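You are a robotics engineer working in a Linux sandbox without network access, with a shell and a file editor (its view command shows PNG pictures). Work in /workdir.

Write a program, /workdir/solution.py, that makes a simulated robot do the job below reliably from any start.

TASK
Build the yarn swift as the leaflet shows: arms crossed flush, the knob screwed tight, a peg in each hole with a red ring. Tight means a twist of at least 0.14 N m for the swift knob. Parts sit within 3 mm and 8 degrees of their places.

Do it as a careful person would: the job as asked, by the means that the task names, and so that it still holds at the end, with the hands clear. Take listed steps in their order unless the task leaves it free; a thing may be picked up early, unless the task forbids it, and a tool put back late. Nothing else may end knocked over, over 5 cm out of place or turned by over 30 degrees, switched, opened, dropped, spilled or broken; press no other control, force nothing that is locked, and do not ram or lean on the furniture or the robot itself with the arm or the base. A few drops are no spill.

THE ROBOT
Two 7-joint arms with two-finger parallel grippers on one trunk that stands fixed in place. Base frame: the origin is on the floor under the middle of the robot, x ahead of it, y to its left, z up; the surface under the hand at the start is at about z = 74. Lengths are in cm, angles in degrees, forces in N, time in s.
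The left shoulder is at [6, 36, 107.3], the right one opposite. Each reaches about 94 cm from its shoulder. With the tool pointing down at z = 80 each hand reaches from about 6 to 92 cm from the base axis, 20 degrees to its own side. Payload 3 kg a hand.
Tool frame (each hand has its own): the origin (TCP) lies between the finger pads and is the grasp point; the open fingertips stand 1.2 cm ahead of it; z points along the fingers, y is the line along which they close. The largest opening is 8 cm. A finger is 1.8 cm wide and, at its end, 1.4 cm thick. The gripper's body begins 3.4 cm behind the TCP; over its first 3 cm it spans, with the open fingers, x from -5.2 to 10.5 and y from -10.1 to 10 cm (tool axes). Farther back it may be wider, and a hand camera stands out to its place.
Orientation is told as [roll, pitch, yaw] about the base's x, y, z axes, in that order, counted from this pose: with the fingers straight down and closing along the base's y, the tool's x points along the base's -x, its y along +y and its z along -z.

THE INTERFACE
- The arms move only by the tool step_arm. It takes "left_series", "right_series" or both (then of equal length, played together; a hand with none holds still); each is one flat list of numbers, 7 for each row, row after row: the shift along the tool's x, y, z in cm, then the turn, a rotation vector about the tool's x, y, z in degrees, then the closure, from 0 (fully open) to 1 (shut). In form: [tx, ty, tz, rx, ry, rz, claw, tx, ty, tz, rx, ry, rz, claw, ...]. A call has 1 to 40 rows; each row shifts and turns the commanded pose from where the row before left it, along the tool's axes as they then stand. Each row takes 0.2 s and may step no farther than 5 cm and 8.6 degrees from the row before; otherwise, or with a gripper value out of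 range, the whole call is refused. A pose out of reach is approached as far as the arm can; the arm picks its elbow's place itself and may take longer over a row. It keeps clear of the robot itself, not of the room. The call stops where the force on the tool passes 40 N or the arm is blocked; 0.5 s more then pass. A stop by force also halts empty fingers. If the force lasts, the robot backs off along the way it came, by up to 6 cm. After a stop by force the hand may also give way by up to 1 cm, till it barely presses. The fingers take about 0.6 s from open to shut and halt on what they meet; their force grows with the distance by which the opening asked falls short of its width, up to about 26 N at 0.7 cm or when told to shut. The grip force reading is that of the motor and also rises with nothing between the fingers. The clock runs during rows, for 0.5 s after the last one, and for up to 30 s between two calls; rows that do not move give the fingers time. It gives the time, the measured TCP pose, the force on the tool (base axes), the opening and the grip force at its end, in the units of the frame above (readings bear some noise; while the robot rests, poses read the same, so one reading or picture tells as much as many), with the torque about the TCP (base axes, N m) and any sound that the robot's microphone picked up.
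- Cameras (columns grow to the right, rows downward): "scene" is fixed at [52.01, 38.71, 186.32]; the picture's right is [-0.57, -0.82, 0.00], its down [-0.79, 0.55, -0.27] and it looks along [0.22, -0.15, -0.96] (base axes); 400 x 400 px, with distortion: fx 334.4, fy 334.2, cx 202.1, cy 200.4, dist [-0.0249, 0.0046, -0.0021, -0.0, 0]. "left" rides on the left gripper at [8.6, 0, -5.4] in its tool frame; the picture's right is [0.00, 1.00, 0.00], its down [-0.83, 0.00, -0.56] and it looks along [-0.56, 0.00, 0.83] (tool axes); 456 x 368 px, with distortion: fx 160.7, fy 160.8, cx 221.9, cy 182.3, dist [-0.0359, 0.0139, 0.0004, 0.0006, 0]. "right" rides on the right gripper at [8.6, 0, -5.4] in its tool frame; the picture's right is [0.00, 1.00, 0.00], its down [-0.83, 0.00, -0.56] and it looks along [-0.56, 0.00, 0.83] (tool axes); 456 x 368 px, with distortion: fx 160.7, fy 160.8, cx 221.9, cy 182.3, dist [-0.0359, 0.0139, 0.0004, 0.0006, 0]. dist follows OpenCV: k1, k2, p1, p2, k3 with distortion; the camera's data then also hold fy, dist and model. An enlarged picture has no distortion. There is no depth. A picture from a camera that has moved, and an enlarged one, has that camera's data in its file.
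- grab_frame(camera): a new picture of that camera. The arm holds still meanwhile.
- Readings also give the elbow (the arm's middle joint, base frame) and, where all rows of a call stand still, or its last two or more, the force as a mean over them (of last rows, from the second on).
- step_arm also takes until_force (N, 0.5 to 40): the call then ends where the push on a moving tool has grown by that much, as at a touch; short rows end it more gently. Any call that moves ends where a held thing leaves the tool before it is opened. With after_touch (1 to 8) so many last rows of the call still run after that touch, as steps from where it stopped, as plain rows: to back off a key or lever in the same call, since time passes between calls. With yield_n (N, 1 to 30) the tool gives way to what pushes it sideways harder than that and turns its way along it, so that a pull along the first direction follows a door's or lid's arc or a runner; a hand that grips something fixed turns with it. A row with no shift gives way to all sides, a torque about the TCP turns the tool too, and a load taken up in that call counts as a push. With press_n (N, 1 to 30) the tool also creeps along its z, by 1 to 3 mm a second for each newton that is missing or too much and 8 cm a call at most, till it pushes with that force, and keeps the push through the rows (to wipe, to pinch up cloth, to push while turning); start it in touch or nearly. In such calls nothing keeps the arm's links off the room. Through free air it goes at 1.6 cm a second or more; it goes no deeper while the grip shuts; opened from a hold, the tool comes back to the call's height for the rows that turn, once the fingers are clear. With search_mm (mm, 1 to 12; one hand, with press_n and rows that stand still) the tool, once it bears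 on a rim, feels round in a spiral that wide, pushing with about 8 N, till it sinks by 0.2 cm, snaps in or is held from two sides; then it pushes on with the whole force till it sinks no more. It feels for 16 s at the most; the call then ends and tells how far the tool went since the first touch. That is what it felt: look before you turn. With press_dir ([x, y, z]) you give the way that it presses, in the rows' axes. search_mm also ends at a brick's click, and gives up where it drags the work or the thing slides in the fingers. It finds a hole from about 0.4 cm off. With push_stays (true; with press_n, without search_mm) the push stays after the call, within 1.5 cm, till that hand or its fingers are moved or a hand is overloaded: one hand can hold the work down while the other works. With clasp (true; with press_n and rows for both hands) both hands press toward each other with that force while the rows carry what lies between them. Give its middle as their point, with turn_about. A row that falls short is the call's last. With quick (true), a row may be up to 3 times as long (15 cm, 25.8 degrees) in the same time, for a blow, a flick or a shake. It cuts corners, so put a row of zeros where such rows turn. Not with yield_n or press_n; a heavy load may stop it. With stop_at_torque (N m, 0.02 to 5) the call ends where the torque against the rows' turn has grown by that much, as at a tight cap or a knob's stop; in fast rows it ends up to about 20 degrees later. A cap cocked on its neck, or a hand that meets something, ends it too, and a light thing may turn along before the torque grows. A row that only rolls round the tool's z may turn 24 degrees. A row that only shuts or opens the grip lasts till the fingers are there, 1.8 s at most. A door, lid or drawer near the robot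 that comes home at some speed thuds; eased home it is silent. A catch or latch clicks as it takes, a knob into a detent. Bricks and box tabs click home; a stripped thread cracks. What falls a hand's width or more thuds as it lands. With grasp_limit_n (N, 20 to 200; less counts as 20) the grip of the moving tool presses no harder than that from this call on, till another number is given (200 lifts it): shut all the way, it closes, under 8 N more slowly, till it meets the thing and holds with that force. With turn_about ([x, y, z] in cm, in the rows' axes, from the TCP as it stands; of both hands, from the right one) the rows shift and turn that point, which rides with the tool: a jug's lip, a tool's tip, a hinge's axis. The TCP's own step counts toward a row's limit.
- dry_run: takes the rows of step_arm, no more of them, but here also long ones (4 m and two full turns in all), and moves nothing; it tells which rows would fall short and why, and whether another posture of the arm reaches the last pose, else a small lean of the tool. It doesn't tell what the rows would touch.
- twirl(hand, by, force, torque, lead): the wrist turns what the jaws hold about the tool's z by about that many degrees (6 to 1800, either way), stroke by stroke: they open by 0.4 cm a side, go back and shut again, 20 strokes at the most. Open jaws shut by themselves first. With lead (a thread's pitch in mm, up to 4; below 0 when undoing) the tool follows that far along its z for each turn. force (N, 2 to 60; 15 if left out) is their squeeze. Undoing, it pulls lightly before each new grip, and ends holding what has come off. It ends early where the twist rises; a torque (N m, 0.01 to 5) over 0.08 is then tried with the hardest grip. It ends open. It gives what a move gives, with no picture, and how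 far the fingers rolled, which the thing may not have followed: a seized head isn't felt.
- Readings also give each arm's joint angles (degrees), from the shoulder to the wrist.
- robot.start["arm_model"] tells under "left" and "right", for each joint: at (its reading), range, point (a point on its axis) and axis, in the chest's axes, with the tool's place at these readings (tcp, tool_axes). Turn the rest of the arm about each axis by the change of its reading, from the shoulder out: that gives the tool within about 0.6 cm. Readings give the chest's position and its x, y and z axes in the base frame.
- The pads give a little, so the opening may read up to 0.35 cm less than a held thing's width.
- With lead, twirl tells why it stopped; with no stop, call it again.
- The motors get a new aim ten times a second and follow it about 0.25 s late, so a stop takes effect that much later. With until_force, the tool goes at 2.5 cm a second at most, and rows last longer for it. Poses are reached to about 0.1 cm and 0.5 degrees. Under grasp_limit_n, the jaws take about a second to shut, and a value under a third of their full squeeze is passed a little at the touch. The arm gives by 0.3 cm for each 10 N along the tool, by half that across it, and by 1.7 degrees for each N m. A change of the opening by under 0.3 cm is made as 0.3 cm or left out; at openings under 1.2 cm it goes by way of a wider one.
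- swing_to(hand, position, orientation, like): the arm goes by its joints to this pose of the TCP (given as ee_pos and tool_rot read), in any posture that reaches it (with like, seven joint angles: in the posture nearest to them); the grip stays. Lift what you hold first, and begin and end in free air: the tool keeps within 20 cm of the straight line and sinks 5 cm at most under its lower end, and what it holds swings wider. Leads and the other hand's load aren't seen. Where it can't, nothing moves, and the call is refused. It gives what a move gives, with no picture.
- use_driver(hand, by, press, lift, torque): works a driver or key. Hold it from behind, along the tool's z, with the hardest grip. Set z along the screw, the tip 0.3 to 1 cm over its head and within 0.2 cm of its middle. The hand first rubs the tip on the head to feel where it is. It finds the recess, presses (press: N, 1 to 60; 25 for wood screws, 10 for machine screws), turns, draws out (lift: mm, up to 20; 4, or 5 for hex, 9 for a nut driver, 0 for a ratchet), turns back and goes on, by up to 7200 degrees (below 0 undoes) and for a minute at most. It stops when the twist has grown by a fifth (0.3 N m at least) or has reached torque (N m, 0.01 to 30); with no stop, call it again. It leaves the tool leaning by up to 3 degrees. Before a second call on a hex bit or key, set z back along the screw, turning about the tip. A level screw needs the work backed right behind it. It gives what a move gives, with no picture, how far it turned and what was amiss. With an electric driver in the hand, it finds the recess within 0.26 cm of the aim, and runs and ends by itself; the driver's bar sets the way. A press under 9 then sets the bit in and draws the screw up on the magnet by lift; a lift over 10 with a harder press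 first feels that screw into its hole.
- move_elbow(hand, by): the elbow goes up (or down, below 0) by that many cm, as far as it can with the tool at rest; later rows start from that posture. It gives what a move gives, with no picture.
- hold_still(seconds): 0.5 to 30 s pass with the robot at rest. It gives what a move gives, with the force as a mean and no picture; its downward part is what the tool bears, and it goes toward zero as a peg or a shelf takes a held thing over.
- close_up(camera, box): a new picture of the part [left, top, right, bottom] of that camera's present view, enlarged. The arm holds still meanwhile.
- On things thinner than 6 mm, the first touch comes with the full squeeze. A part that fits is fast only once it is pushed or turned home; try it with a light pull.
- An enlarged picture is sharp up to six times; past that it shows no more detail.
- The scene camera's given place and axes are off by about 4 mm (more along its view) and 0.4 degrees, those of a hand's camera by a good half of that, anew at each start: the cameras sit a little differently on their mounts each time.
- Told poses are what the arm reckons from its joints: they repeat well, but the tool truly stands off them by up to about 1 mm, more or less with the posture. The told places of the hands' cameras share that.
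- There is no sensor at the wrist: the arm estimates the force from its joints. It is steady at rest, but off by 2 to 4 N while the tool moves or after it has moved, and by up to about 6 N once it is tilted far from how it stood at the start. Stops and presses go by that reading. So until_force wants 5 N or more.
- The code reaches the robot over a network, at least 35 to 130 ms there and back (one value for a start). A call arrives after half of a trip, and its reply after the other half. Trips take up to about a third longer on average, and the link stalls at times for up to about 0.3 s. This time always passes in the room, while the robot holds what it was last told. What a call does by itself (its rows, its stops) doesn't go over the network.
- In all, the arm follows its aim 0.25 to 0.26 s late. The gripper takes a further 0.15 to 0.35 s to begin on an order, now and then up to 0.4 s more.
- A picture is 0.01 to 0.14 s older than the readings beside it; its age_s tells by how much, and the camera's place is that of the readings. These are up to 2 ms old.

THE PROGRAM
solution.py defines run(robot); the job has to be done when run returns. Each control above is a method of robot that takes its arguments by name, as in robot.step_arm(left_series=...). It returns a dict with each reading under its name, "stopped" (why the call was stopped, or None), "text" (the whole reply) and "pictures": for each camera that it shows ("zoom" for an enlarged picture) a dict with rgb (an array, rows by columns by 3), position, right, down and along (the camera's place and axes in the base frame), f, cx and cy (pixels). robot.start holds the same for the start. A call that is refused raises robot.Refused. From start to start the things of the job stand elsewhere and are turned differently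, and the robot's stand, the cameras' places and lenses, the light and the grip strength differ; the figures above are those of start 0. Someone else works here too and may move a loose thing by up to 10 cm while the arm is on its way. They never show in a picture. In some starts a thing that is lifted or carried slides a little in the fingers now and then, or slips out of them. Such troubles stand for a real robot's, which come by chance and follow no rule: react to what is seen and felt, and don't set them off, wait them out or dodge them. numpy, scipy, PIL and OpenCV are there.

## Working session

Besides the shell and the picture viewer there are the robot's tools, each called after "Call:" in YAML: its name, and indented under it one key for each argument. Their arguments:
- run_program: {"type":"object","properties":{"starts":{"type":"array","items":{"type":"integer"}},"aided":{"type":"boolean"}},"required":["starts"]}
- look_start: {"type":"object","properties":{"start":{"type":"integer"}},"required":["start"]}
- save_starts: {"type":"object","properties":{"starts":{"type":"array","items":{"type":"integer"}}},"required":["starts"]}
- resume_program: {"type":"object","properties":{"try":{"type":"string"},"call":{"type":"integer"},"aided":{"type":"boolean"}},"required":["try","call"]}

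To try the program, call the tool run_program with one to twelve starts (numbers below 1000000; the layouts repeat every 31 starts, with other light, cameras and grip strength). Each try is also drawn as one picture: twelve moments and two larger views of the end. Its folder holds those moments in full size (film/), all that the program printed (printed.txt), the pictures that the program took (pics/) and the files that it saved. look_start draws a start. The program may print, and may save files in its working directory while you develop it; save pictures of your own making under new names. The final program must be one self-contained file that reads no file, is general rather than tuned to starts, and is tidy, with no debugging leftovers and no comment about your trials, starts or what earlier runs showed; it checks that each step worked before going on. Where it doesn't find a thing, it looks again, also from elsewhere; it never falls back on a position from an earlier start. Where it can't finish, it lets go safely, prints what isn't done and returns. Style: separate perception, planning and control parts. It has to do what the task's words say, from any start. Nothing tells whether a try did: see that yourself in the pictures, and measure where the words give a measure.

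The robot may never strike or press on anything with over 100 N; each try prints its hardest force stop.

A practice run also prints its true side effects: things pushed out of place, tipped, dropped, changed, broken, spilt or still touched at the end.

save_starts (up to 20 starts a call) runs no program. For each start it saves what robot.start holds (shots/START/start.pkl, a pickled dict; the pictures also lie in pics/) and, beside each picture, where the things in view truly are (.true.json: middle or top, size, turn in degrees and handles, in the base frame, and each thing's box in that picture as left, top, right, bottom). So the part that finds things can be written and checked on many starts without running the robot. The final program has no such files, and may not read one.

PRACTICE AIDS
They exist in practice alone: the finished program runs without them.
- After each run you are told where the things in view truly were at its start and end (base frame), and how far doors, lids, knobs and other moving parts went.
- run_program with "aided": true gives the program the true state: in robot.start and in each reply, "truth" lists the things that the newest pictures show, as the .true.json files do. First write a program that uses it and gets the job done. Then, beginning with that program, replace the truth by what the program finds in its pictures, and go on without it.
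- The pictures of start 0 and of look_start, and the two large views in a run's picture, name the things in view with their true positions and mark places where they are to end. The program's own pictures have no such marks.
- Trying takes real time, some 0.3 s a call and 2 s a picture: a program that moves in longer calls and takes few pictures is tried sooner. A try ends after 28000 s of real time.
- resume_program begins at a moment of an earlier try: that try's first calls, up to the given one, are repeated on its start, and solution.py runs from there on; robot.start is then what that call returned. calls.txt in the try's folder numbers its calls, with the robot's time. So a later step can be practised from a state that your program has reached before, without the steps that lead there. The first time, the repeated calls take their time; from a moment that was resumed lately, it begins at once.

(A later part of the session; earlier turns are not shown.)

```bash
cd /workdir; cat src/40_job.py
```

```text
# =============================================================================
# Control: the job, step by step
# =============================================================================

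PARKING = {"left": tool_pose((56, 70, 102), 34), "right": tool_pose((60, -58, 102), -22)}
SURVEY_STOPS = (("left", 54), ("right", -2), ("right", -28), ("left", 26))
SURVEY_ROUNDS = ((62, 103, 0, 8), (56, 98, 35, 20), (66, 101, -35, 0))  # x, z, yaw, tilt
# The wrist's turn, and where the tool stands from the thing that it shows to its camera: ahead, left, up.
CALIBRATION_STOPS = ((110, -3, 7, 20), (55, 3, -7, 24), (0, -2, 0, 15), (-55, -3, -7, 20), (-110, 3, 7, 24),
                     (-40, 2, 0, 15))
# Where a peg is tried, from where a hole of the rack seems to be: along and across the camera's view.
PECKS = ((0, 0), (0.2, 0), (-0.2, 0), (0, 0.18), (0, -0.18), (0.4, 0), (-0.4, 0),
         (0.25, 0.18), (-0.25, -0.18), (0.25, -0.18), (-0.25, 0.18))
# The same for a hole of the cross: outward along its arm, and across it.
AIMS = ((0.02, 0), (-0.04, 0.1), (0.08, -0.1), (-0.08, -0.05), (0.12, 0.05))
PITCH, STROKE = 0.15, 284
TIGHT, TIGHTENING_PUSH = 0.18, 6
PATIENCE = 14


class Job:
    """Builds the swift; after any setback it looks round again and takes up the step that is due."""

    def __init__(self, robot):
        self.robot = robot
        self.hands = {name: Hand(robot, name) for name in HANDS}
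        self.world = World()
        self.planner = Planner(self.world)
        self.observer = Observer(self.world)
        self.tight = False
        self.in_doubt = True
        self.out_of_reach = set()

    def run(self):
        record, stalls, done = 0, 0, False
        while not done and stalls < PATIENCE:
            done = self.attempt(self.advance)
            progress = len(self.world.mounted) + self.tight
            record, stalls = max(record, progress), 0 if progress > record else stalls + 1
        for hand in self.hands.values():
            for action in (self.put_back, self.let_go, self.park):
                self.attempt(functools.partial(action, hand))
        undone = [f"the {name} isn't mounted" for name in SEAT if name not in self.world.mounted]
        undone += ["the knob isn't tight"] * (not self.tight)
        undone += [f"{name} isn't in a red hole" for name in PEGS if name not in self.world.mounted]
        print("Not done: " + "; ".join(undone) if undone else "The swift is built.")

    def attempt(self, action):
        try:
            return action()
        except (Setback, self.robot.Refused) as setback:
            print("setback:", setback)
            if isinstance(setback, Slip):
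                self.world.lost[setback.name] = setback.pose
            self.in_doubt = True
            return False

    def advance(self):
        """Does the step that is due; True once the swift is seen to be complete."""
        world = self.world
        if self.in_doubt or any(hand.heard_thud for hand in self.hands.values()):
            self.in_doubt = True
            for hand in self.hands.values():
                self.put_back(hand)
            self.look_around()
            self.in_doubt = self.hands["left"].heard_thud = self.hands["right"].heard_thud = False
        if "foot" not in world.poses or "rack" not in world.poses:
            raise Setback("the foot and the rack have to be found first")
        for name in HANDS:
            if self.hands[name].calibrations_left:
                self.ready(name)
        to_spot = (Planner.pick_for_spot, self.set_aside)
        tipped = [name for name, pose in world.poses.items() if is_tipped(name, pose) and name not in self.out_of_reach]
        due = [name for name in SEAT if name not in world.mounted]
        if tipped:
            self.handle(tipped[0], [(Planner.pick_for_rack, self.rack_peg)] * (tipped[0] in PEGS) + [to_spot])
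        elif "lower arm" in due and self.make_room():
            pass
        elif due:
            self.handle(due[0], [(Planner.pick_for_seat, self.thread_on), to_spot])
        elif not self.tight:
            self.screw_down()
        elif world.empty_holes():
            self.fill_hole()
        else:
            self.inspect()
            return self.tight and not world.empty_holes()
        return False

    def handle(self, name, ways):
        """Deals with a part in the first of the ways that is open, or else makes way to it.

        Each way is a pair: the planner's method that finds a grasp, and what is then done with the load.
        """
        if name not in self.world.poses or name in self.out_of_reach:
            self.out_of_reach.clear()
            raise Setback(f"the {name} isn't at hand")
        for purpose, deliver in ways:
            aim = Planner.pick_plainly if deliver in (self.set_aside, self.rack_peg) else purpose
            grasp = purpose(self.planner, name)
            if not (grasp and self.world.planted()):
                slide = self.planner.spin(lambda planner: cost_of(aim(planner, name)), 5.0)
                if slide:
                    return self.slide(slide)
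            if grasp:
                return deliver(self.fetch(name, purpose))
        slide = None if aim(self.planner, name) else self.planner.slide_for(name, aim)
        return self.slide(slide) if slide else self.rake_out(name)

    def make_room(self):
        """Deals with one thing that isn't well placed for building; False if all are."""
        world, planner = self.world, self.planner
        site = world.axis if world.mounted else planner.site()
        small = world.loose(("ring", "knob"))
        if site is None:
            awkward = sorted(world.loose(ARMS), key=lambda name: gap(world.poses[name][:3, 3], world.axis))
        elif gap(site, world.axis) > 1:
            awkward = [name for name in small if gap(world.poses[name][:3, 3], site) < 11.5] + ["foot"]
        else:
            awkward = [name for name in small if not planner.mountable(name)]
        if awkward[:1] == ["foot"]:
            self.handle("foot", [(Planner.pick_for_site, lambda hand: self.set_down(hand, site))])
        elif awkward:
            self.handle(awkward[0], [(Planner.pick_for_spot, self.set_aside)])
        return bool(awkward)

    # ---- getting about ----

    def travel(self, hand, goal):
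        load = hand.load and (hand.load, hand.held)
        route = self.planner.route(hand.name, hand.pose, goal, hand.width, load)
        if route is None:
            raise Setback(f"the {hand.name} hand has no clear way")
        for pose in route:
            if not hand.is_at(pose, 0.3, 1):
                hand.glide(pose)

    def park(self, hand):
        if not hand.is_at(PARKING[hand.name], 2, 10):
            self.travel(hand, PARKING[hand.name])
        if hand.swivel > 20:
            hand.square_up()

    def ready(self, name):
        """The hand of this name, with the other one out of its way and its camera calibrated."""
        hand = self.hands[name]
        for other in self.hands.values():
            if other is not hand or hand.swivel > 55:
                self.park(other)
        if hand.calibrations_left and ("foot" in self.world.poses or "rack" in self.world.poses):
            hand.calibrations_left -= 1
            self.calibrate(hand)
        return hand

    # ---- looking ----

    def look(self, hand):
        wide = hand.look()
        self.observer.watch(wide)
        return wide

    def survey_rounds(self):
        """Sets of views: first round the places where things were lost, then of the whole table."""
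        for name, pose in list(self.world.lost.items()):
            if name in self.world.lost and name != "foot":
                position = np.r_[middle_of(name, pose)[:2], TABLE]
                yield [wide for _, wide in self.views_of(position, 21, 3)]
        for x, z, yaw, tilt in SURVEY_ROUNDS:
            views = []
            for hand in self.hands.values() if self.world.poses else ():
                self.park(hand)
            for name, y in SURVEY_STOPS:
                self.travel(self.hands[name], tool_pose((x, y, z), yaw, tilt))
                views.append(self.hands[name].look())
            yield views

    def look_around(self):
        """Surveys the table, again from elsewhere while anything is missing."""
        world, inspected = self.world, False
        for views in filter(None, self.survey_rounds()):
            survey = self.observer.start_survey(views)
            if "lower arm" in world.mounted and "foot" in world.poses and not inspected:
                self.inspect()
                inspected = True
            self.observer.take_stock(survey, self.examine)
            if not world.missing():
                return
        print("not found:", ", ".join(world.missing()))

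    def views_of(self, position, height, count):
        """Takes the nearest hand round a position, and yields it with its view at each stop."""
        hand = self.ready(nearest_hand(position))
        for pose in self.planner.viewpoints(hand.name, hand.mount, position, height, count):
            self.travel(hand, pose)
            yield hand, hand.look()

    def examine(self, name, hint):
        """Looks closely at a place where a lost part may be."""
        size = 17 if name in ARMS else 7.5 if name in PEGS else 3.5
        region, views = carry(hint, corners(box(size, min(size, 3.5), 0, 2.5), 0)), []
        for hand, wide in self.views_of(hint[:3, 3], 16 if name in ARMS else 11, 3):
            views.append(hand.look_closer(wide, region))
        if views:
            self.observer.identify(hand, name, hint, views)

    def calibrate(self, hand):
        """Shows the hand's camera the foot or the rack from several sides."""
        poses = self.world.poses
        name = min((name for name in ("foot", "rack") if name in poses),
                   key=lambda name: gap(poses[name][:3, 3], SHOULDERS[hand.name]))
        centre, spheres, pairs = poses[name][:3, 3], self.world.spheres(), []
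        for turned, ahead, left, up in CALIBRATION_STOPS:
            yaw = wrist_yaw(hand.name, centre, turned)
            position = within_reach(hand.name, carry(level(centre, yaw), (ahead, left, up)), 72)
            pose = tool_pose(position, wrist_yaw(hand.name, position, turned))
            while clearance([pose], hand_boxes(8), spheres) < 3:
                pose = shifted(pose, 2 * UP)
            self.travel(hand, pose)
            wide = self.look(hand)
            pairs.append([wide, hand.look_closer(wide, placed_balls(name, poses[name])[:, :3])])
        self.observer.calibrate(hand, name, pairs)

    def inspect(self, name=None):
        """Looks at the swift, to see how the cross stands, whether the knob is down and where pegs are."""
        world, observer = self.world, self.observer
        hand = self.ready(name or nearest_hand(world.axis))
        toward = bearing(hand.name, world.axis)
        self.travel(hand, tool_pose(within_reach(hand.name, world.axis - 5 * heading(toward) + 28 * UP, 72), toward))
        wide = hand.look()
        observer.read_cross(hand, wide)
        if not self.tight:
            return
        planted = world.planted()
        for name in planted:
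            world.forget(name)
        names = planted + [name for name in PEGS if name not in planted]
        for hole in world.empty_holes():
            observer.read_hole(hand, wide, hole, names)
        for hole in world.empty_holes():
            if any(name in world.lost for name in planted):
                for hand, wide in self.views_of(hole.position, 14, 1):
                    observer.read_hole(hand, wide, hole, names)
        if any(name in world.lost for name in planted) and not self.in_doubt:
            raise Setback("a peg has left its hole")

    # ---- taking and leaving ----

    def reach_for(self, name, purpose):
        """Brings open fingers round a part, by the grasp that `purpose` plans."""
        def planned(hands):
            grasp = purpose(self.planner, name, hands)
            if grasp is None:
                raise Setback(f"no hand can take the {name}")
            return grasp, shifted(grasp.pose @ grasp.grip, LOOK_HEIGHT * UP)

        hand = self.ready(planned(HANDS)[0].hand)
        grasp, above = planned([hand.name])
        for _ in range(3):
            hand.open(grasp.opening)
            self.travel(hand, above)
            wide = self.look(hand)
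            self.observer.pinpoint(hand, wide, name, 1.2)
            if name in ARMS:
                self.observer.read_rings(wide, name)
            grasp, above = planned([hand.name])
            if hand.is_at(above, 2, 20):
                break
        hand.open(grasp.opening)
        self.travel(hand, above)
        hand.settle(above)
        goal, before = grasp.pose @ grasp.grip, middle_of(name, self.world.poses[name])
        if hand.probe(goal, step=0.5) and hand.pose[2, 3] > goal[2, 3] + 0.25:
            self.world.forget(name)
            raise Setback(f"the fingers met something on the way to the {name}")
        pose = self.observer.pinpoint(hand, hand.look(), name, 0.4)
        hand.settle(shifted(goal, (middle_of(name, pose) - before) * [1, 1, 0]))
        return hand, grasp

    def clasp(self, hand, name):
        hand.close()
        if abs(hand.width - hold_of(name).width + 0.05) > 0.35:
            self.world.forget(name)
            raise Setback(f"the fingers didn't close on the {name}")

    def fetch(self, name, purpose):
        """Picks a part up, and returns the hand that holds it."""
        hand, grasp = self.reach_for(name, purpose)
        self.clasp(hand, name)
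        hand.load, hand.origin = name, self.world.take(name)
        offset = carry(inverse(hand.pose), hand.origin[:3, 3]) * [1, 0, 1]
        hand.held = frame(offset, grasp.grip[:3, :3].T)
        hand.follow(glide_path(hand.name, hand.pose, shifted(hand.pose, 2.5 * UP), 0.7, 3))
        return hand

    def release(self, hand, pose):
        """Lets go of the load at the pose where it stands, and rises to look at it."""
        self.world.move(hand.load, pose)
        return self.withdraw(hand, hold_of(hand.load).openings[-1])

    @staticmethod
    def withdraw(hand, opening):
        hand.open(opening)
        hand.rest(1.0)
        hand.rise(LOOK_HEIGHT)
        return hand.look()

    def set_down(self, hand, position):
        _, pose = self.planner.place(hand.load, hand.name, hand.grip, position)
        self.lay_at(hand, pose)

    def set_aside(self, hand):
        """Puts the load on a free spot, as nearly upright as the hand can."""
        _, pose = self.planner.spot_finder(hand.load, hand.origin[:3, 3])(hand.name, hand.grip)
        self.lay_at(hand, pose)

    def lay_at(self, hand, pose):
        name = hand.load
        if pose is None:
            raise Setback(f"there is no place for the {name}")
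        self.travel(hand, shifted(pose, 3 * UP) @ hand.grip)
        self.observer.measure_load(hand, self.look(hand))
        hand.settle(shifted(pose, 1.0 * UP) @ hand.grip)
        if hand.probe(pose @ hand.grip, step=0.3) and hand.load_pose[2, 3] > pose[2, 3] + 0.7:
            raise Setback(f"something lies under the {name}")
        wide = self.release(hand, pose)
        if lean_of(pose) < 1:
            self.observer.pinpoint(hand, wide, name, 0.6)
        else:
            self.world.forget(name)
            self.in_doubt = True

    def put_back(self, hand):
        """Frees a hand: a peg goes back in the rack if it can, anything else on the table."""
        name, failures = hand.load, hand.failed_returns
        hand.failed_returns += 1
        if not name or failures > 3:
            self.let_go(hand)
        elif name in PEGS and failures < 2 and self.planner.rack_place(name, hand.name, hand.grip)[1] is not None:
            self.rack_peg(hand)
        elif name == "foot":
            self.set_down(hand, hand.origin[:3, 3])
        else:
            self.set_aside(hand)
        hand.failed_returns = 0

    def let_go(self, hand):
        """Lowers any load till it rests on something, and opens the fingers."""
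        if hand.load:
            hand.probe(shifted(hand.pose, -lowest(hand.load_pose, part_of(hand.load).boxes) * UP))
            self.world.lost[hand.load] = hand.load_pose
        if hand.closure == 1:
            hand.open(min(hand.width + 1.5, 8))

    # ---- making way ----

    def slide(self, slide):
        """Moves an arm without lifting it.  Open fingers turn the cross, as a grip could jolt its pegs out."""
        name, world = slide.arm, self.world
        hand, _ = self.reach_for(name, lambda planner, name, hands: planner.pick_for_slide(name, hands, slide))
        if name not in world.mounted or slide.shift.any():
            self.clasp(hand, name)
        start = hand.pose
        hand.follow([motion @ start for motion in slide_path(world.poses[name], slide.shift, slide.angle, 1.2)],
                    until_force=14)
        world.move(name, flattened(hand.pose) @ inverse(flattened(start)) @ world.poses[name])
        self.observer.pinpoint(hand, self.withdraw(hand, hold_of(name).openings[-1] + 0.5), name, 2.0)

    def rake_out(self, name):
        """Pushes a small part that no hand can take, with a peg, to where one can."""
        world, planner = self.world, self.planner
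        exits = [] if name in ARMS + ("foot",) or planner.pick_plainly(name) else planner.exits(name)
        purpose = functools.partial(Planner.pick_for_rake, name=name, exits=exits)
        pegs = [peg for peg in PEGS if peg in world.poses and peg != name and not is_tipped(peg, world.poses[peg])]
        costs = {peg: cost_of(purpose(planner, peg, HANDS)) + 5 * (peg in world.mounted) for peg in pegs if exits}
        if min(costs.values(), default=np.inf) == np.inf:
            self.out_of_reach.add(name)
            raise Setback(f"no hand can get at the {name}")
        hand = self.fetch(min(costs, key=costs.get), purpose)
        for _ in range(8):
            later = planner.supposing(hand.load, hand.origin)
            if later.pick_plainly(name) or not self.push(hand, name, later.exits(name)):
                break
        self.put_back(hand)

    def push(self, hand, name, exits):
        """Gives a part one short push with the held peg; False if there is no way to."""
        push = self.planner.push(name, exits, hand.load, hand.name, hand.grip)
        if push.start is None:
            return False
        before = middle_of(name, self.world.poses[name])
        self.travel(hand, shifted(push.start, 4 * UP) @ hand.grip)
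        wide = self.look(hand)
        self.observer.measure_load(hand, wide)
        pose = self.observer.pinpoint(hand, wide, name, 1.2)
        start = shifted(push.start, (middle_of(name, pose) - before) * [1, 1, 0])
        hand.settle(shifted(start, 3 * UP) @ hand.grip)
        if not hand.probe(start @ hand.grip):
            hand.probe(shifted(start, push.shift) @ hand.grip, step=0.3)
            self.world.move(name, shifted(pose, 0.85 * push.shift))
            hand.glide(shifted(hand.pose, -0.1 * push.shift))
        hand.rise(4)
        self.observer.pinpoint(hand, hand.look(), name, 2.0)
        return True

    # ---- the spindle ----

    def thread_on(self, hand):
        """Lowers the held part over the spindle into its seat."""
        name, world = hand.load, self.world
        _, seat = self.planner.seat(name, hand.name, hand.grip)
        if seat is None:
            raise Setback(f"the {name} can't be brought to the spindle")
        yaw, tip = yaw_of(seat), (SPINDLE_TOP - SEAT[name]) * UP
        for attempt in range(4):
            aside = 5 * heading(yaw + 90) * (name in ARMS)
            if (aside @ heading(bearing(hand.name, world.axis))) > 0:
                aside = -aside
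            self.travel(hand, shifted(level(world.axis + SEAT[name] * UP, yaw), tip + 2.5 * UP + aside) @ hand.grip)
            wide = self.look(hand)
            self.observer.measure_load(hand, wide)
            if name == "upper arm":
                lower = self.observer.locate(hand, wide, "lower arm", (0.8, 0.8, 0.2, 1, 1, 4))
                yaw += wrapped(yaw_of(lower) + 90 - yaw, 180)
            self.observer.locate(hand, wide, "foot", (0.8, 0.8, 0.2, 0, 0, 0))
            seat = level(world.axis + SEAT[name] * UP, yaw)
            hand.glide(shifted(seat, tip + 1.2 * UP) @ hand.grip)
            hand.settle(shifted(seat, tip + 0.3 * UP) @ hand.grip)
            if self.start_thread(hand, seat) if name == "knob" else self.lower_onto(hand, seat, 0.1 * attempt):
                return
            hand.glide(shifted(seat, tip + 1.5 * UP) @ hand.grip)
        raise Setback(f"the {name} doesn't go on the spindle")

    def lower_onto(self, hand, seat, search):
        """Slides the held part down the spindle and leaves it; False if it doesn't get there."""
        name, world = hand.load, self.world
        entered = shifted(seat, (SPINDLE_TOP - SEAT[name] - 0.6) * UP) @ hand.grip
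        if hand.probe(entered, step=0.15):
            hand.wiggle(0.12 + search)
            if hand.pose[2, 3] > entered[2, 3] + 0.2:
                return False
        goal = shifted(seat, 0.05 * UP) @ hand.grip
        for _ in range(4):
            if not hand.probe(goal, step=0.25) or hand.pose[2, 3] < goal[2, 3] + 0.25:
                break
            hand.wiggle(0.12)
        else:
            return False
        pose = self.observer.locate(hand, self.release(hand, seat), name, (0.3, 0.3, 0.6, 2, 2, 3 * (name in ARMS)))
        if not world.seated(name):
            raise Setback(f"the {name} isn't down in its seat")
        world.mount(name, pose)
        return True

    def start_thread(self, hand, seat):
        """Sets the knob on the spindle and gives it its first turn; False if it stays on the spindle's tip."""
        entered = TABLE + SPINDLE_TOP - 0.3
        hand.probe(shifted(seat, (entered - seat[2, 3]) * UP) @ hand.grip, force=5, step=0.1)
        tool, centre = hand.pose, hand.load_pose[:3, 3]
        angles = np.arange(8, wrist_turn(hand.name, tool) + WRIST_SPAN - 8, 8)
        hand.follow([orbit(centre, -angle) @ tool for angle in angles], press_n=4)
        for radius in (0.1, 0.22):
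            if hand.load_pose[2, 3] > entered:
                hand.wiggle(radius, 7)
        if hand.load_pose[2, 3] > entered:
            hand.rise(1.5)
            return False
        self.world.mount("knob", level(hand.load_pose[:3, 3]))
        hand.open(hold_of("knob").openings[0])
        return True

    def screw_down(self):
        """Runs the knob down the thread stroke by stroke, and tightens it."""
        world = self.world
        name = min(HANDS, key=lambda name: gap(self.hands[name].pose[:3, 3], world.axis)
                   + 100 * (gap(world.axis, SHOULDERS[name]) > 79))
        hand, site, last, idle, twists = self.ready(name), world.axis, np.inf, [], []
        for _ in range(14):
            idle += self.regrip_knob(hand)
            height = world.poses["knob"][2, 3] - TABLE - SEAT["knob"]
            if gap(hand.pose[:3, 3], site) > 0.4:
                hand.glide(shifted(hand.pose, (site - hand.pose[:3, 3]) * [1, 1, 0]))
                world.move("foot", level(site))
            if 0.12 < height < last - 0.04:
                hand.roll(STROKE, PITCH * STROKE / 360)
            elif self.tighten(hand, np.mean(idle), twists):
                break
            last = height
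        else:
            raise Setback("the knob doesn't get tight")
        hand.rise(LOOK_HEIGHT)
        if self.observer.knob_gap(hand, hand.look()) > 0.3:
            raise Setback("the knob is stiff, but not down")
        self.tight = True
        self.inspect(hand.name)

    def regrip_knob(self, hand):
        """Takes the knob with the wrist wound back; returns what the wrist's torque read with no load."""
        world, grip = self.world, shifted(grip_on("knob"), 0.15 * UP)
        yaw = wrist_yaw(hand.name, world.axis, STROKE / 2)
        hand.open(hold_of("knob").openings[0])
        if gap(hand.pose[:3, 3], world.axis) > 1 or hand.pose[2, 3] > world.poses["knob"][2, 3] + 3:
            self.travel(hand, level(world.poses["knob"][:3, 3] + LOOK_HEIGHT * UP, yaw - 120) @ grip)
            knob = self.observer.locate(hand, hand.look(), "knob", (1, 1, 0.6, 0, 0, 0))
            hand.settle(level(knob[:3, 3] + 3 * UP, yaw - 120) @ grip)
            hand.probe(level(knob[:3, 3], yaw - 120) @ grip)
        back, readings = wrist_turn(hand.name, hand.pose) - STROKE / 2, []
        for _ in range(4):
            hand.roll(back / 4)
            readings.append(hand.twist)
        knob = self.observer.locate(hand, hand.look(), "knob", (1.0, 1.0, 0.4, 0, 0, 0))
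        world.move("foot", level((*knob[:2, 3], TABLE)))
        world.move("knob", knob)
        hand.settle(level(knob[:3, 3], yaw) @ grip)
        self.clasp(hand, "knob")
        return readings

    @staticmethod
    def tighten(hand, idle, twists):
        """Gives the knob one slow stroke, pushing so that the foot grips the table; True once it is tight.

        A single reading of the torque is too rough, so the twist counts as a mean over many steps.
        """
        def tight():
            return len(twists) >= 16 and np.mean(twists[-16:]) - idle > TIGHT

        push = dict(press_n=TIGHTENING_PUSH, push_stays=True)
        hand.send([np.zeros(6)] * 4, **push)
        for _ in range(STROKE // 8):
            if not tight():
                hand.roll(8, rate=4, **push)
                twists.append(hand.twist)
        hand.glide(shifted(hand.pose, 0.15 * UP))
        hand.open(hold_of("knob").openings[0])
        return tight()

    # ---- the pegs ----

    def fill_hole(self):
        """Plants the handiest peg, once the cross stands so that all its empty holes are in reach, if it can."""
        world, planner = self.world, self.planner
        pegs = sorted(world.loose(PEGS), key=lambda name: cost_of(planner.pick(name)) + 50 * (name in self.out_of_reach))
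        name = (pegs + [name for name in PEGS if name not in world.poses] + ["next peg"])[0]
        slide = planner.spin(Planner.planting_cost, 0.0) if pegs else None
        return self.slide(slide) if slide else self.handle(name, [(Planner.pick_for_hole, self.plant)])

    def plant(self, hand):
        """Stands the held peg in a hole with a red ring.

        The cross tips under the least push, so the peg only goes deep once it is seen to have entered.
        """
        name, world = hand.load, self.world
        _, hole, seat = self.planner.best_hole(name, hand.name, hand.grip)
        if seat is None:
            raise Setback("no empty hole is in reach")
        focus = [np.add(box(1.7, 1.7, 0.5, ARM_HEIGHT), (hole.offset, 0, 0))]
        self.travel(hand, shifted(seat, (TENON + 3) * UP) @ hand.grip)
        for outward, aside in AIMS:
            for hover in (0.6, 0.22):
                wide = self.look(hand)
                self.observer.measure_load(hand, wide)
                arm = self.observer.locate(hand, wide, hole.arm, (0.5, 0.5, 0.2, 1, 1, 3), focus)
                aim = (hole.offset + outward * np.sign(hole.offset), aside, ARM_HEIGHT - TENON)
                seat = frame(carry(arm, aim), seat[:3, :3])
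                hand.settle(shifted(seat, (TENON + hover) * UP) @ hand.grip)
            hand.probe(shifted(seat, (TENON - 0.45) * UP) @ hand.grip, step=0.23)
            if self.observer.depth_in_hole(hand, hole, focus) > 0.33:
                hand.probe(shifted(hand.pose, (seat[2, 3] - hand.load_pose[2, 3]) * UP), step=0.23)
                return world.mount(name, self.leave_peg(hand, seat))
            hand.probe(shifted(seat, (TENON + 1) * UP) @ hand.grip, step=0.1)
        raise Setback("the peg doesn't go into its hole")

    def rack_peg(self, hand):
        """Stands the held peg in the rack, feeling for the hole where it misses it."""
        name, world = hand.load, self.world
        _, seat = self.planner.rack_place(name, hand.name, hand.grip)
        if seat is None:
            raise Setback("the peg can't be brought to the rack")
        hole = carry(inverse(world.poses["rack"]), seat[:3, 3])
        for pose in self.planner.viewpoints(hand.name, hand.mount, world.poses["rack"][:3, 3], 22, 1):
            self.travel(hand, pose)
            self.observer.locate(hand, hand.look(), "rack", (0.7, 0.7, 0.1, 0, 0, 1))
        seat = frame(carry(world.poses["rack"], hole), seat[:3, :3])
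        self.travel(hand, shifted(seat, (TENON + 2.5) * UP) @ hand.grip)
        self.observer.measure_load(hand, hand.look())
        for ahead, aside in PECKS:
            aim = seat @ frame((ahead, aside, 0))
            hand.settle(shifted(aim, (TENON + 0.4) * UP) @ hand.grip)
            if not hand.probe(shifted(aim, 0.6 * UP) @ hand.grip, force=6, step=0.15):
                hand.probe(aim @ hand.grip, step=0.2)
                return self.leave_peg(hand, seat)
            hand.rise(0.8)
        raise Setback("the peg doesn't go into the rack")

    def leave_peg(self, hand, seat):
        """Lets go of a peg in a hole, and returns how it is seen to stand."""
        name = hand.load
        pose = self.observer.locate(hand, self.release(hand, seat), name, (0.5, 0.5, 0.8, 3, 3, 0), SHAFT)
        if pose[2, 3] > seat[2, 3] + 0.3:
            raise Setback("the peg isn't down in its hole")
        return pose


def run(robot):
    Job(robot).run()
```

```bash
cd /workdir; cat src/00_base.py src/30_control.py
```

```text
"""Builds the yarn swift: ring, lower arm, upper arm, knob, then four pegs.

The file has four parts: geometry, perception, planning and control, with the
job itself at the end.  Lengths are in cm, angles in degrees, forces in N.
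"""
import copy
import functools
import itertools
from collections import namedtuple

import cv2
import numpy as np
from scipy.optimize import least_squares
from scipy.spatial.transform import Rotation


class Setback(Exception):
    """Something didn't go as planned; the job looks again and goes on from there."""


class Slip(Setback):
    """A part has left the fingers."""

    def __init__(self, name, pose):
        super().__init__(f"the {name} slipped out of the fingers")
        self.name, self.pose = name, pose


# =============================================================================
# Geometry
# =============================================================================

HANDS = ("left", "right")
TOOL_DOWN = np.diag([-1.0, 1.0, -1.0])
UP = np.array([0.0, 0.0, 1.0])


def frame(position=(0, 0, 0), rotation=np.eye(3)):
    """A rigid placement as a 4 x 4 matrix."""
    result = np.zeros((4, 4))
    result[:3, :3], result[:3, 3], result[3, 3] = rotation, position, 1.0
    return result


def turn(x=0.0, y=0.0, z=0.0):
    """The rotation by these angles about the x, then the y, then the z axis."""
    (cx, cy, cz), (sx, sy, sz) = np.cos(np.radians([x, y, z])).tolist(), np.sin(np.radians([x, y, z])).tolist()
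    return np.array([[cz * cy, cz * sy * sx - sz * cx, cz * sy * cx + sz * sx],
                     [sz * cy, sz * sy * sx + cz * cx, sz * sy * cx - cz * sx],
                     [-sy, cy * sx, cy * cx]])


def nudge(change):
    """The placement for a shift and a rotation vector, six numbers in all."""
    return frame(change[:3], Rotation.from_rotvec(np.radians(change[3:])).as_matrix())


def rigid(pose):
    """The pose, rid of the rounding errors that would make it stretch or shear."""
    return frame(pose[:3, 3], Rotation.from_matrix(pose[:3, :3]).as_matrix())


def inverse(pose):
    return frame(-pose[:3, :3].T @ pose[:3, 3], pose[:3, :3].T)


def carry(pose, points):
    """Points given in the frame of `pose`, in the frame that holds `pose`."""
    return np.asarray(points, float) @ pose[:3, :3].T + pose[:3, 3]


def shifted(pose, shift):
    return frame(pose[:3, 3] + shift, pose[:3, :3])


def level(position=(0, 0, 0), yaw=0.0):
    return frame(position, turn(z=yaw))


def orbit(centre, angle):
    """The motion that turns things about the vertical through `centre`."""
    return level(centre, angle) @ frame(-np.asarray(centre))


def tool_pose(position, yaw, tilt=0.0):
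    """A hand that points down; with a tilt above 0 its fingers lean along the yaw."""
    return frame(position, turn(0.0, -tilt, yaw) @ TOOL_DOWN)


def heading(yaw):
    return np.array([np.cos(np.radians(yaw)), np.sin(np.radians(yaw)), 0.0])


def azimuth(vector):
    return np.degrees(np.arctan2(vector[1], vector[0]))


def yaw_of(pose):
    """The turn about the vertical, for parts and for hands that point down."""
    return azimuth(pose[:3, 1]) - 90.0


def lean_of(pose):
    """The angle between a part's z axis and the vertical."""
    return np.degrees(np.arccos(np.clip(pose[2, 2], -1.0, 1.0)))


def tilt_of(tool):
    """The angle by which a hand's fingers point away from straight down."""
    return 180.0 - lean_of(tool)


def flattened(pose):
    """The pose without its height and its lean."""
    return level((*pose[:2, 3], 0.0), yaw_of(pose))


def wrapped(angle, period=360.0):
    return (angle + period / 2) % period - period / 2


def gap(a, b):
    """The level distance between two points."""
    return float(np.hypot(a[0] - b[0], a[1] - b[1]))


# =============================================================================
# Control: one hand with its arm and its camera
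# =============================================================================

def camera_pose(picture):
    axes = np.stack([picture["right"], picture["down"], picture["along"]], -1)
    return rigid(frame(picture["position"], axes))


class Hand:
    """Moves one arm, works its fingers and takes pictures with its camera."""

    def __init__(self, robot, name):
        self.robot, self.name = robot, name
        self.reading = robot.start
        self.closure = 0.0
        self.load, self.held, self.origin = None, None, None
        self.told_mount = inverse(self.pose) @ camera_pose(robot.start["pictures"][name])
        self.mount = self.told_mount
        self.calibrations_left, self.failed_returns = 3, 0
        self.heard_thud = False

    def read(self, key):
        return self.reading[f"{self.name}_{key}"]

    @property
    def pose(self):
        return frame(self.read("ee_pos"), turn(*self.read("tool_rot")) @ TOOL_DOWN)

    @property
    def width(self):
        return self.read("width")

    @property
    def twist(self):
        return self.read("wrist_torque")[2]

    @property
    def swivel(self):
        """How far the upper arm has turned about itself; with many moves it drifts toward the joint's limit."""
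        return abs(self.read("joint angles")[2])

    @property
    def load_pose(self):
        return self.pose @ self.held

    @property
    def grip(self):
        """Where the tool stands in the frame of its load."""
        return inverse(self.held)

    # ---- moving ----

    def send(self, steps, **options):
        """Plays rows of six numbers with the present closure, and tells why they stopped."""
        series = [float(value) for step in steps for value in (*step, self.closure)]
        self.reading = self.robot.step_arm(**{f"{self.name}_series": series}, **options)
        self.heard_thud |= "thud" in self.reading["text"]
        stopped = self.reading["stopped"]
        if self.load and (self.width < hold_of(self.load).width - 0.6 or "left the tool" in (stopped or "")):
            slip, self.load = Slip(self.load, self.load_pose), None
            raise slip
        return stopped

    def follow(self, poses, **options):
        steps = []
        for before, after in zip([self.pose] + poses, poses):
            change = inverse(before) @ after
            steps.append(np.r_[change[:3, 3], Rotation.from_matrix(change[:3, :3]).as_rotvec(degrees=True)])
        for first in range(0, len(steps), 40):
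            stopped = self.send(steps[first:first + 40], **options)
            if stopped:
                return stopped
        return None

    def glide(self, goal):
        """Goes straight to a pose through free air."""
        step, swing = (3.0, 6.5) if self.load else (4.6, 8.2)
        stopped = self.follow(glide_path(self.name, self.pose, goal, step, swing))
        if stopped or not self.is_at(goal, 1.5, 6):
            raise Setback(f"the {self.name} hand didn't get to its place ({stopped})")

    def is_at(self, goal, distance, angle):
        error = inverse(self.pose) @ goal
        return (np.linalg.norm(error[:3, 3]) < distance
                and np.degrees(Rotation.from_matrix(error[:3, :3]).magnitude()) < angle)

    def aligned(self, goal):
        """The present pose, shifted so that the load, or else the TCP, comes to where it would be at the goal."""
        tip = self.held[:3, 3] if self.load else np.zeros(3)
        return shifted(self.pose, carry(goal, tip) - carry(self.pose, tip))

    def settle(self, goal):
        """Goes exactly to a pose.  The arm leaves out very small orders, so it comes from a little above."""
        above = shifted(goal, 0.35 * UP)
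        if not self.is_at(above, 0.15, 1.0):
            self.glide(above)
        self.glide(self.aligned(goal))

    def probe(self, goal, force=7.0, step=0.4):
        """Goes slowly toward a pose, without turning; True if it met something on the way."""
        shift = self.aligned(goal)[:3, 3] - self.pose[:3, 3]
        count = max(round(np.linalg.norm(shift) / step), 1)
        return bool(self.follow([shifted(self.pose, shift * (k + 1) / count) for k in range(count)], until_force=force))

    def roll(self, angle, advance=0.0, rate=20, **options):
        """Turns the tool about its own axis, clockwise as seen from above, by `rate` degrees a row."""
        count = int(np.ceil(abs(angle) / rate)) or 1
        if self.send([np.array([0, 0, advance, 0, 0, angle]) / count] * count, **options):
            raise Setback(f"the {self.name} hand was stopped while it turned")

    def wiggle(self, radius, push=3):
        """Goes once round a small level circle under a light push down."""
        start = self.pose
        self.follow([shifted(start, radius * heading(angle)) for angle in range(0, 391, 30)] + [start],
                    press_n=push, press_dir=[float(value) for value in -start[2, :3]])

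    def square_up(self):
        """Brings the elbow back to the top, with the tool where it is."""
        position = self.read("ee_pos")
        self.reading = self.robot.swing_to(hand=self.name, position=position, orientation=self.read("tool_rot"),
                                           like=[float(bearing(self.name, position)), 12, 0, 110, 0, 58, 0])

    def rise(self, height):
        self.glide(shifted(self.pose, height * UP))

    def rest(self, seconds=0.5):
        self.reading = self.robot.hold_still(seconds=seconds)
        self.heard_thud |= "thud" in self.reading["text"]

    def open(self, opening):
        self.load, self.closure = None, 1 - opening / 8
        self.send([np.zeros(6)])

    def close(self):
        self.closure = 1.0
        self.send([np.zeros(6)])

    # ---- looking ----

    def view(self, picture):
        tool = camera_pose(picture) @ inverse(self.told_mount)
        return View(picture, tool @ self.mount, tool, [(tool, hand_screens(self.width))])

    def look(self):
        self.rest()
        return self.view(self.robot.grab_frame(camera=self.name)["pictures"][self.name])

    def look_closer(self, wide, points):
        """An enlarged picture of the part of the wide view that holds these points."""
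        pixels = np.clip(wide.project(points), 0, wide.size)
        low, high = pixels.min(0), pixels.max(0)
        half = wide.size * np.clip(((high - low + 10) / wide.size).max(), 1 / 6, 1) / 2
        middle = np.clip((low + high) / 2, half, wide.size - half)
        reply = self.robot.close_up(camera=self.name, box=[float(v) for v in (*(middle - half), *(middle + half))])
        return self.view(reply["pictures"]["zoom"])
```

```bash
cd /workdir; cat src/14_observer.py; grep -n "def best_hole" -A32 src/20_plan.py; cat build.sh; ls
```

```text
# =============================================================================
# Perception: keeping the world up to date
# =============================================================================

# The regions of a part, in its own frame, of which enlarged pictures are taken.
FOCUS = {"foot": [box(2.4, 2.4, 3.0, SPINDLE_TOP)], "ring": [box(1.5, 1.5, 0, 1)], "knob": [box(1.7, 1.7, 0, 2.6)],
         "lower arm": [box(2.8, 1.7, 0, 2)], "upper arm": [box(2.8, 1.7, 0, 2)], "rack": [box(10, 2.2, 0, 2)],
         "peg": [box(0.9, 0.9, 0, 3.2), box(0.9, 0.9, 7.5, PEG_LENGTH)]}
SHAFT = [box(0.9, 0.9, TENON, PEG_LENGTH)]
LEAST_SUPPORT = 0.66


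def corners(region, margin):
    low, high = np.array(region, float)
    return np.array(list(itertools.product(*zip(low - margin, high + margin))))


def stances(name, hint):
    """The poses in which a part may have come to rest at a hinted place."""
    position = hint[:3, 3]
    if name in PEGS:
        return [resting(name, position, yaw_of(hint) + way, 90) for way in (0, 180)]
    if name in ARMS or position[2] > TABLE + HUB_TOP - 0.5:
        return [hint]
    leans = (62, 90, 165) if name == "knob" else (35, 90)
    return [hint] + [resting(name, position, yaw, lean) for lean in leans for yaw in range(0, 360, 45)]


class Observer:
    """Measures where the things are in the pictures of the hands' cameras."""

    def __init__(self, world):
        self.world = world

    # ---- single parts ----

    def screened(self, hand, name, views):
        """The views with everything that may hide a part in them."""
        screens = self.world.screens([name])
        if name == "foot":
            screens += [(pose, part_of(lost).boxes) for lost in SEAT for pose in self.world.spindle_hints(lost)]
        if hand.load not in (None, name):
            screens.append((hand.load_pose, part_of(hand.load).boxes))
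        return [view.behind(screens) for view in views]

    def match(self, hand, wide, name, pose, spread, focus=None):
        """Fits a part's outline in the wide view and in enlarged pictures."""
        shape = part_of(name).shape
        pivot = hand.grip if name == hand.load else upright_pivot(name, pose)
        if max(spread[:3]) > 0.9:
            pose = fit_outline(self.screened(hand, name, [wide]), shape, pose, spread, pivot).pose
            spread = 0.5 * np.array(spread)
        views = [wide] + [hand.look_closer(wide, carry(pose, corners(region, max(spread[:3]))))
                          for region in focus or FOCUS[kind_of(name)]]
        return fit_outline(self.screened(hand, name, views), shape, pose, spread, pivot)

    def locate(self, hand, wide, name, spread, focus=None):
        """Measures a part that is near where it was last seen."""
        match = self.match(hand, wide, name, self.world.poses[name], spread, focus)
        if match.support < LEAST_SUPPORT:
            self.world.forget(name)
            raise Setback(f"the {name} isn't where it was last seen")
        self.world.move(name, match.pose)
        return match.pose

    def pinpoint(self, hand, wide, name, reach):
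        """Measures a part, however it lies, that may be off by `reach` cm."""
        pose = self.world.poses[name]
        if lean_of(pose) > 4:
            return self.locate(hand, wide, name, (reach, reach, 0.2, 2, 2, (2.5 if name in ARMS else 12) * reach))
        return self.locate(hand, wide, name, (reach, reach, 0.15, 0, 0, 2.5 * reach * (name in ARMS)))

    def measure_load(self, hand, wide):
        """Measures how the part sits in the fingers, searching more widely if it has slid."""
        matches = []
        for spread in ((0.3, 0.12, 0.3, 1, 2.5, 1), (0.9, 0.15, 0.9, 1, 6, 1), (1.6, 0.2, 1.6, 2, 20, 2)):
            matches.append(self.match(hand, wide, hand.load, hand.load_pose, spread))
            if matches[-1].support > 0.84:
                break
        best = max(matches, key=lambda match: match.support)
        if best.support < LEAST_SUPPORT:
            raise Setback(f"the {hand.load} can't be made out in the fingers")
        hand.held = inverse(wide.tool) @ best.pose

    def identify(self, hand, name, hint, views):
        """Tells from close views of a hinted place whether a dropped part is there, and notes how it lies."""
        shape, views = part_of(name).shape, self.screened(hand, name, views)
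        swing = 10 if name in ARMS + PEGS else 20

        def fitted(pose, share):
            spread = share * np.array([1.5 + (name in ARMS + PEGS), 1.5, 1.2, swing, swing, swing])
            return fit_outline(views, shape, pose, spread, upright_pivot(name, pose))

        matches = sorted((fitted(pose, 1.0) for pose in stances(name, hint)), key=lambda match: -match.support)
        best = max((fitted(match.pose, 0.4) for match in matches[:4]), key=lambda match: match.support)
        pose, world = best.pose, self.world
        if best.support < LEAST_SUPPORT or name in PEGS and middle_of(name, pose)[2] < TABLE + 0.6:
            return False
        flat = lean_of(pose) < (2.5 if name in ARMS else 10)
        world.move(name, level(pose[:3, 3], yaw_of(pose)) if flat else pose)
        if flat and name in SEAT and world.seated(name):
            world.mount(name, world.poses[name])
        return True

    def depth_in_hole(self, hand, hole, focus):
        """How far the tip of the held peg is under the arm's top; an arm that it pushes on tips away."""
        match = self.match(hand, hand.look(), hole.arm, self.world.poses[hole.arm], (0.3, 0.3, 0.3, 1, 4, 2), focus)
        x, y, z = carry(inverse(match.pose), hand.load_pose[:3, 3])
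        return ARM_HEIGHT - z if match.support > LEAST_SUPPORT and np.hypot(x - hole.offset, y) < 0.6 else 0.0

    def read_rings(self, wide, name):
        """Notes how red the rings round an arm's inner, middle and outer holes are."""
        pose, logs = self.world.poses[name], np.log(wide.rgb + 6)
        redness = logs[..., 0] - logs[..., 1:].max(-1)
        scores = []
        for radius in HOLE_RADII:
            points = carry(pose, np.vstack([circle(0.84, (x, 0, ARM_HEIGHT), 0.2)[0] for x in (-radius, radius)]))
            points = points[wide.sees(points)]
            scores.append(np.median(wide.sample(redness, wide.project(points))) if len(points) > 8 else -np.inf)
        if np.isfinite(scores).all():
            self.world.redness[name] += scores

    def calibrate(self, hand, name, pairs):
        """Finds the camera's true place on the hand from pairs of views of one thing."""
        pose, tools, sightings = self.world.poses[name], [], []
        for pair in pairs:
            views, shape = self.screened(hand, name, pair), part_of(name).shape
            match = fit_outline(views, shape, pose, (1.0, 1.0, 0.6, 0.6, 0.6, name == "rack"))
            match = fit_outline(views, shape, match.pose, (0.3, 0.3, 0.3, 0.3, 0.3, 0.5 * (name == "rack")))
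            if match.support > LEAST_SUPPORT:
                tools.append(pair[0].tool)
                sightings.append(carry(inverse(pair[0].camera), match.pose[:3, 3]))
        if len(tools) < len(pairs) - 1:
            self.world.forget(name)
            raise Setback(f"the {name} isn't where it was last seen")
        mount, position, miss = fit_mount(tools, sightings, hand.mount, TABLE)
        if miss > 0.5:
            raise Setback(f"the views of the {name} don't agree")
        hand.mount, hand.calibrations_left = mount, 0
        self.world.move(name, level(position, yaw_of(pose)))

    # ---- the table as a whole ----

    def vanished(self, view):
        """The things in whose place this view shows the bare table."""
        bare = (Survey.tint(view)[..., 0] < 0.06).astype(np.uint8)
        depth = cv2.distanceTransform(cv2.medianBlur(bare, 3), cv2.DIST_L2, 3)
        names = []
        for name, pose in self.world.poses.items():
            centres = placed_balls(name, pose)[:, :3]
            distances = np.linalg.norm(centres - view.eye, axis=-1)
            misses = view.sample(depth, view.project(centres)) * distances / view.focal[0]
            if name not in self.world.mounted and (view.sees(centres) & (distances < 50) & (misses > 1)).mean() > 0.1:
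                names.append(name)
        return names

    def watch(self, wide):
        """Raises a setback if something has left its place."""
        names = self.vanished(wide)
        for name in names:
            self.world.forget(name)
        if names:
            raise Setback("moved: " + ", ".join(names))

    def start_survey(self, views):
        """Maps the table from these views, drops the things that have left their places, and finds the foot."""
        world, survey = self.world, Survey(views)
        if not world.inset.any():
            world.inset = CELL * cv2.distanceTransform(survey.top, cv2.DIST_L2, 5)
            world.backdrop = survey.find_backdrop()
        survey.top = world.inset > 1.2
        for name in itertools.chain(*map(self.vanished, views)):
            world.forget(name)
        if "foot" not in world.poses:
            for hint in survey.hints("foot", ()):
                world.move("foot", survey.refine("foot", hint))
        return survey

    def take_stock(self, survey, examine):
        """Searches for whatever isn't known; `examine` is called to look closely at a thing that was lost."""
        world = self.world
        for name, pose in world.poses.items():
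            survey.explain(name, pose)
        for name in world.missing():
            if name in PEGS and "rack" in world.poses:
                for position in world.rack_holes():
                    if name not in world.poses and survey.peg_stands(level(position)):
                        world.move(name, level(position))
            hints = [] if name in world.poses else world.spindle_hints(name) + survey.hints(name, world.missing())
            for hint in hints:
                if name in PEGS or name in SEAT and name in world.lost:
                    examine(name, hint)
                else:
                    world.move(name, survey.refine(name, hint))
                if name in world.poses:
                    break
            if name in world.poses:
                survey.explain(name, world.poses[name])

    # ---- the swift ----

    def read_cross(self, hand, wide):
        """Finds how the arms on the spindle stand, after they may have turned."""
        world, tint = self.world, Survey.tint(wide)
        arms = [name for name in ARMS if name in world.mounted]
        along = np.r_[np.arange(-17, -8, 0.5), np.arange(8.5, 17.5, 0.5)]
        stations = [(x, y, SEAT["lower arm"] + 1.6) for x in along for y in (-1.2, 0, 1.2)]

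        def tints(yaw, points):
            return wide.sample(tint, wide.project(carry(level(world.axis, yaw), points)))

        def cover(yaw):
            return sum(np.mean(tints(yaw + 90 * k, stations)[:, 0] > 0.14) for k in range(len(arms)))

        def shade(yaw):
            red, _, bright = np.nanmedian(tints(yaw, [(x, 0, 7.0) for x in (-6, -5, -4, 4, 5, 6)]), 0)
            return red - bright

        yaw = max(np.arange(0, 180 / len(arms)), key=cover)
        if len(arms) == 2:
            yaw = min((yaw, yaw + 90), key=shade)
        before = yaw_of(world.poses["lower arm"])
        world.move("lower arm", level(world.axis + SEAT["lower arm"] * UP, before + wrapped(yaw - before, 180)))
        self.locate(hand, wide, "foot", (2.0, 2.0, 0, 0, 0, 0))
        self.locate(hand, wide, arms[-1], (0.3, 0.3, 0.4, 0, 0, 5), [box(9, 1.7, 0, 2)])

    def knob_gap(self, hand, wide):
        """How far the knob stands over its seat."""
        knob = self.locate(hand, wide, "knob", (0.5, 0.5, 0.4, 0, 0, 0))
        return knob[2, 3] - TABLE - SEAT["knob"]

    def read_hole(self, hand, wide, hole, names):
        """Notes a peg that stands in this hole, under the first of the names that is free."""
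        for name in [name for name in names if name not in self.world.poses][:1]:
            match = self.match(hand, wide, name, level(hole.position), (0.4, 0.4, 0.3, 2, 2, 0), SHAFT)
            if match.support > LEAST_SUPPORT:
                self.world.mount(name, match.pose)
450:    def best_hole(self, name, hand, grip):
451-        """The empty hole that suits a held peg and the cross's balance best, as (cost, hole, pose)."""
452-        holes, options = self.world.empty_holes(), []
453-        for hole in holes:
454-            cost, pose = self.hole_place(name, hand, grip, hole)
455-            unbalances = sum(other.arm == hole.arm for other in holes) == 2 and len(holes) == 3
456-            options.append((cost + 3 * unbalances, hole, pose))
457-        return min(options, key=first)
458-
459-    def planting_cost(self):
460-        """What it costs the hand next to the rack to fill all the empty holes while the cross stays as it is."""
461-        world = self.world
462-        hand = nearest_hand(world.poses["rack"][:3, 3])
463-        return sum(min(tilt / 8 + self.hole_place(PEGS[0], hand, grip_on(PEGS[0], tilt), hole)[0]
464-                       for tilt in range(0, 21, 4)) + 0.15 * max(5 - world.edge_distance(hole.position), 0)
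465-                   for hole in world.empty_holes())
466-
467-    def pick_for_hole(self, name, hands=HANDS):
468-        return self.pick(name, hands, lambda hand, grip: self.best_hole(name, hand, grip)[0])
469-
470-    def rack_place(self, name, hand, grip):
471-        """The best pose in the rack for a held peg, as (cost, pose)."""
472-        return min([(np.inf, None)] + [self.place(name, hand, grip, position) for position in self.world.rack_holes()],
473-                   key=first)
474-
475-    def pick_for_rack(self, name, hands=HANDS):
476-        if not self.can_lift(name):
477-            return None
478-        return self.pick(name, hands, lambda hand, grip: self.rack_place(name, hand, grip)[0])
479-
480-    # ---- the building site ----
481-
482-    def sweep_room(self, position):
#!/bin/bash
# usage: build.sh [final] | build.sh [STATEFILE|-] [HOOKFILE]
cd /workdir; cat src/[0-9]*.py > solution.py
if [ "$1" != final ]; then
  cat debug.py >> solution.py
  [ -f "$1" ] && echo "_STATE = \"$(base64 -w0 $1)\"" >> solution.py
  [ -f "$2" ] && cat $2 >> solution.py
fi
python3 -m py_compile solution.py && wc -l solution.py
__pycache__
build.sh
bundle.py
cal3.pkl
debug.py
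dev.py
e1.py
e10.py
e11.py
e12.py
e2.py
e3.py
e4.py
e5.py
e6.py
e7.py
e8.py
e9.py
ed.py
good_v1.py
h1.py
h2.py
h3.py
h4.py
h5.py
h6.py
h7.py
h8.py
h9.py
hx.py
jt.py
lay.sh
lg.sh
m.py
mk6.py
mont.py
pics
runs
shots
snap.py
solution.py
src
src_v1
src_v2
src_v3
src_v4
src_v5
start0
stats.py
t1.py
t10.py
t11.py
t12.py
t13.py
t2.py
t3.py
t4.py
t5.py
t6.py
t7.py
t8.py
t9.py
t_dump.py
t_edge.py
t_mont.py
t_mount.py
t_reach.py
worlds.pkl
xlib.py
zz.sh
```

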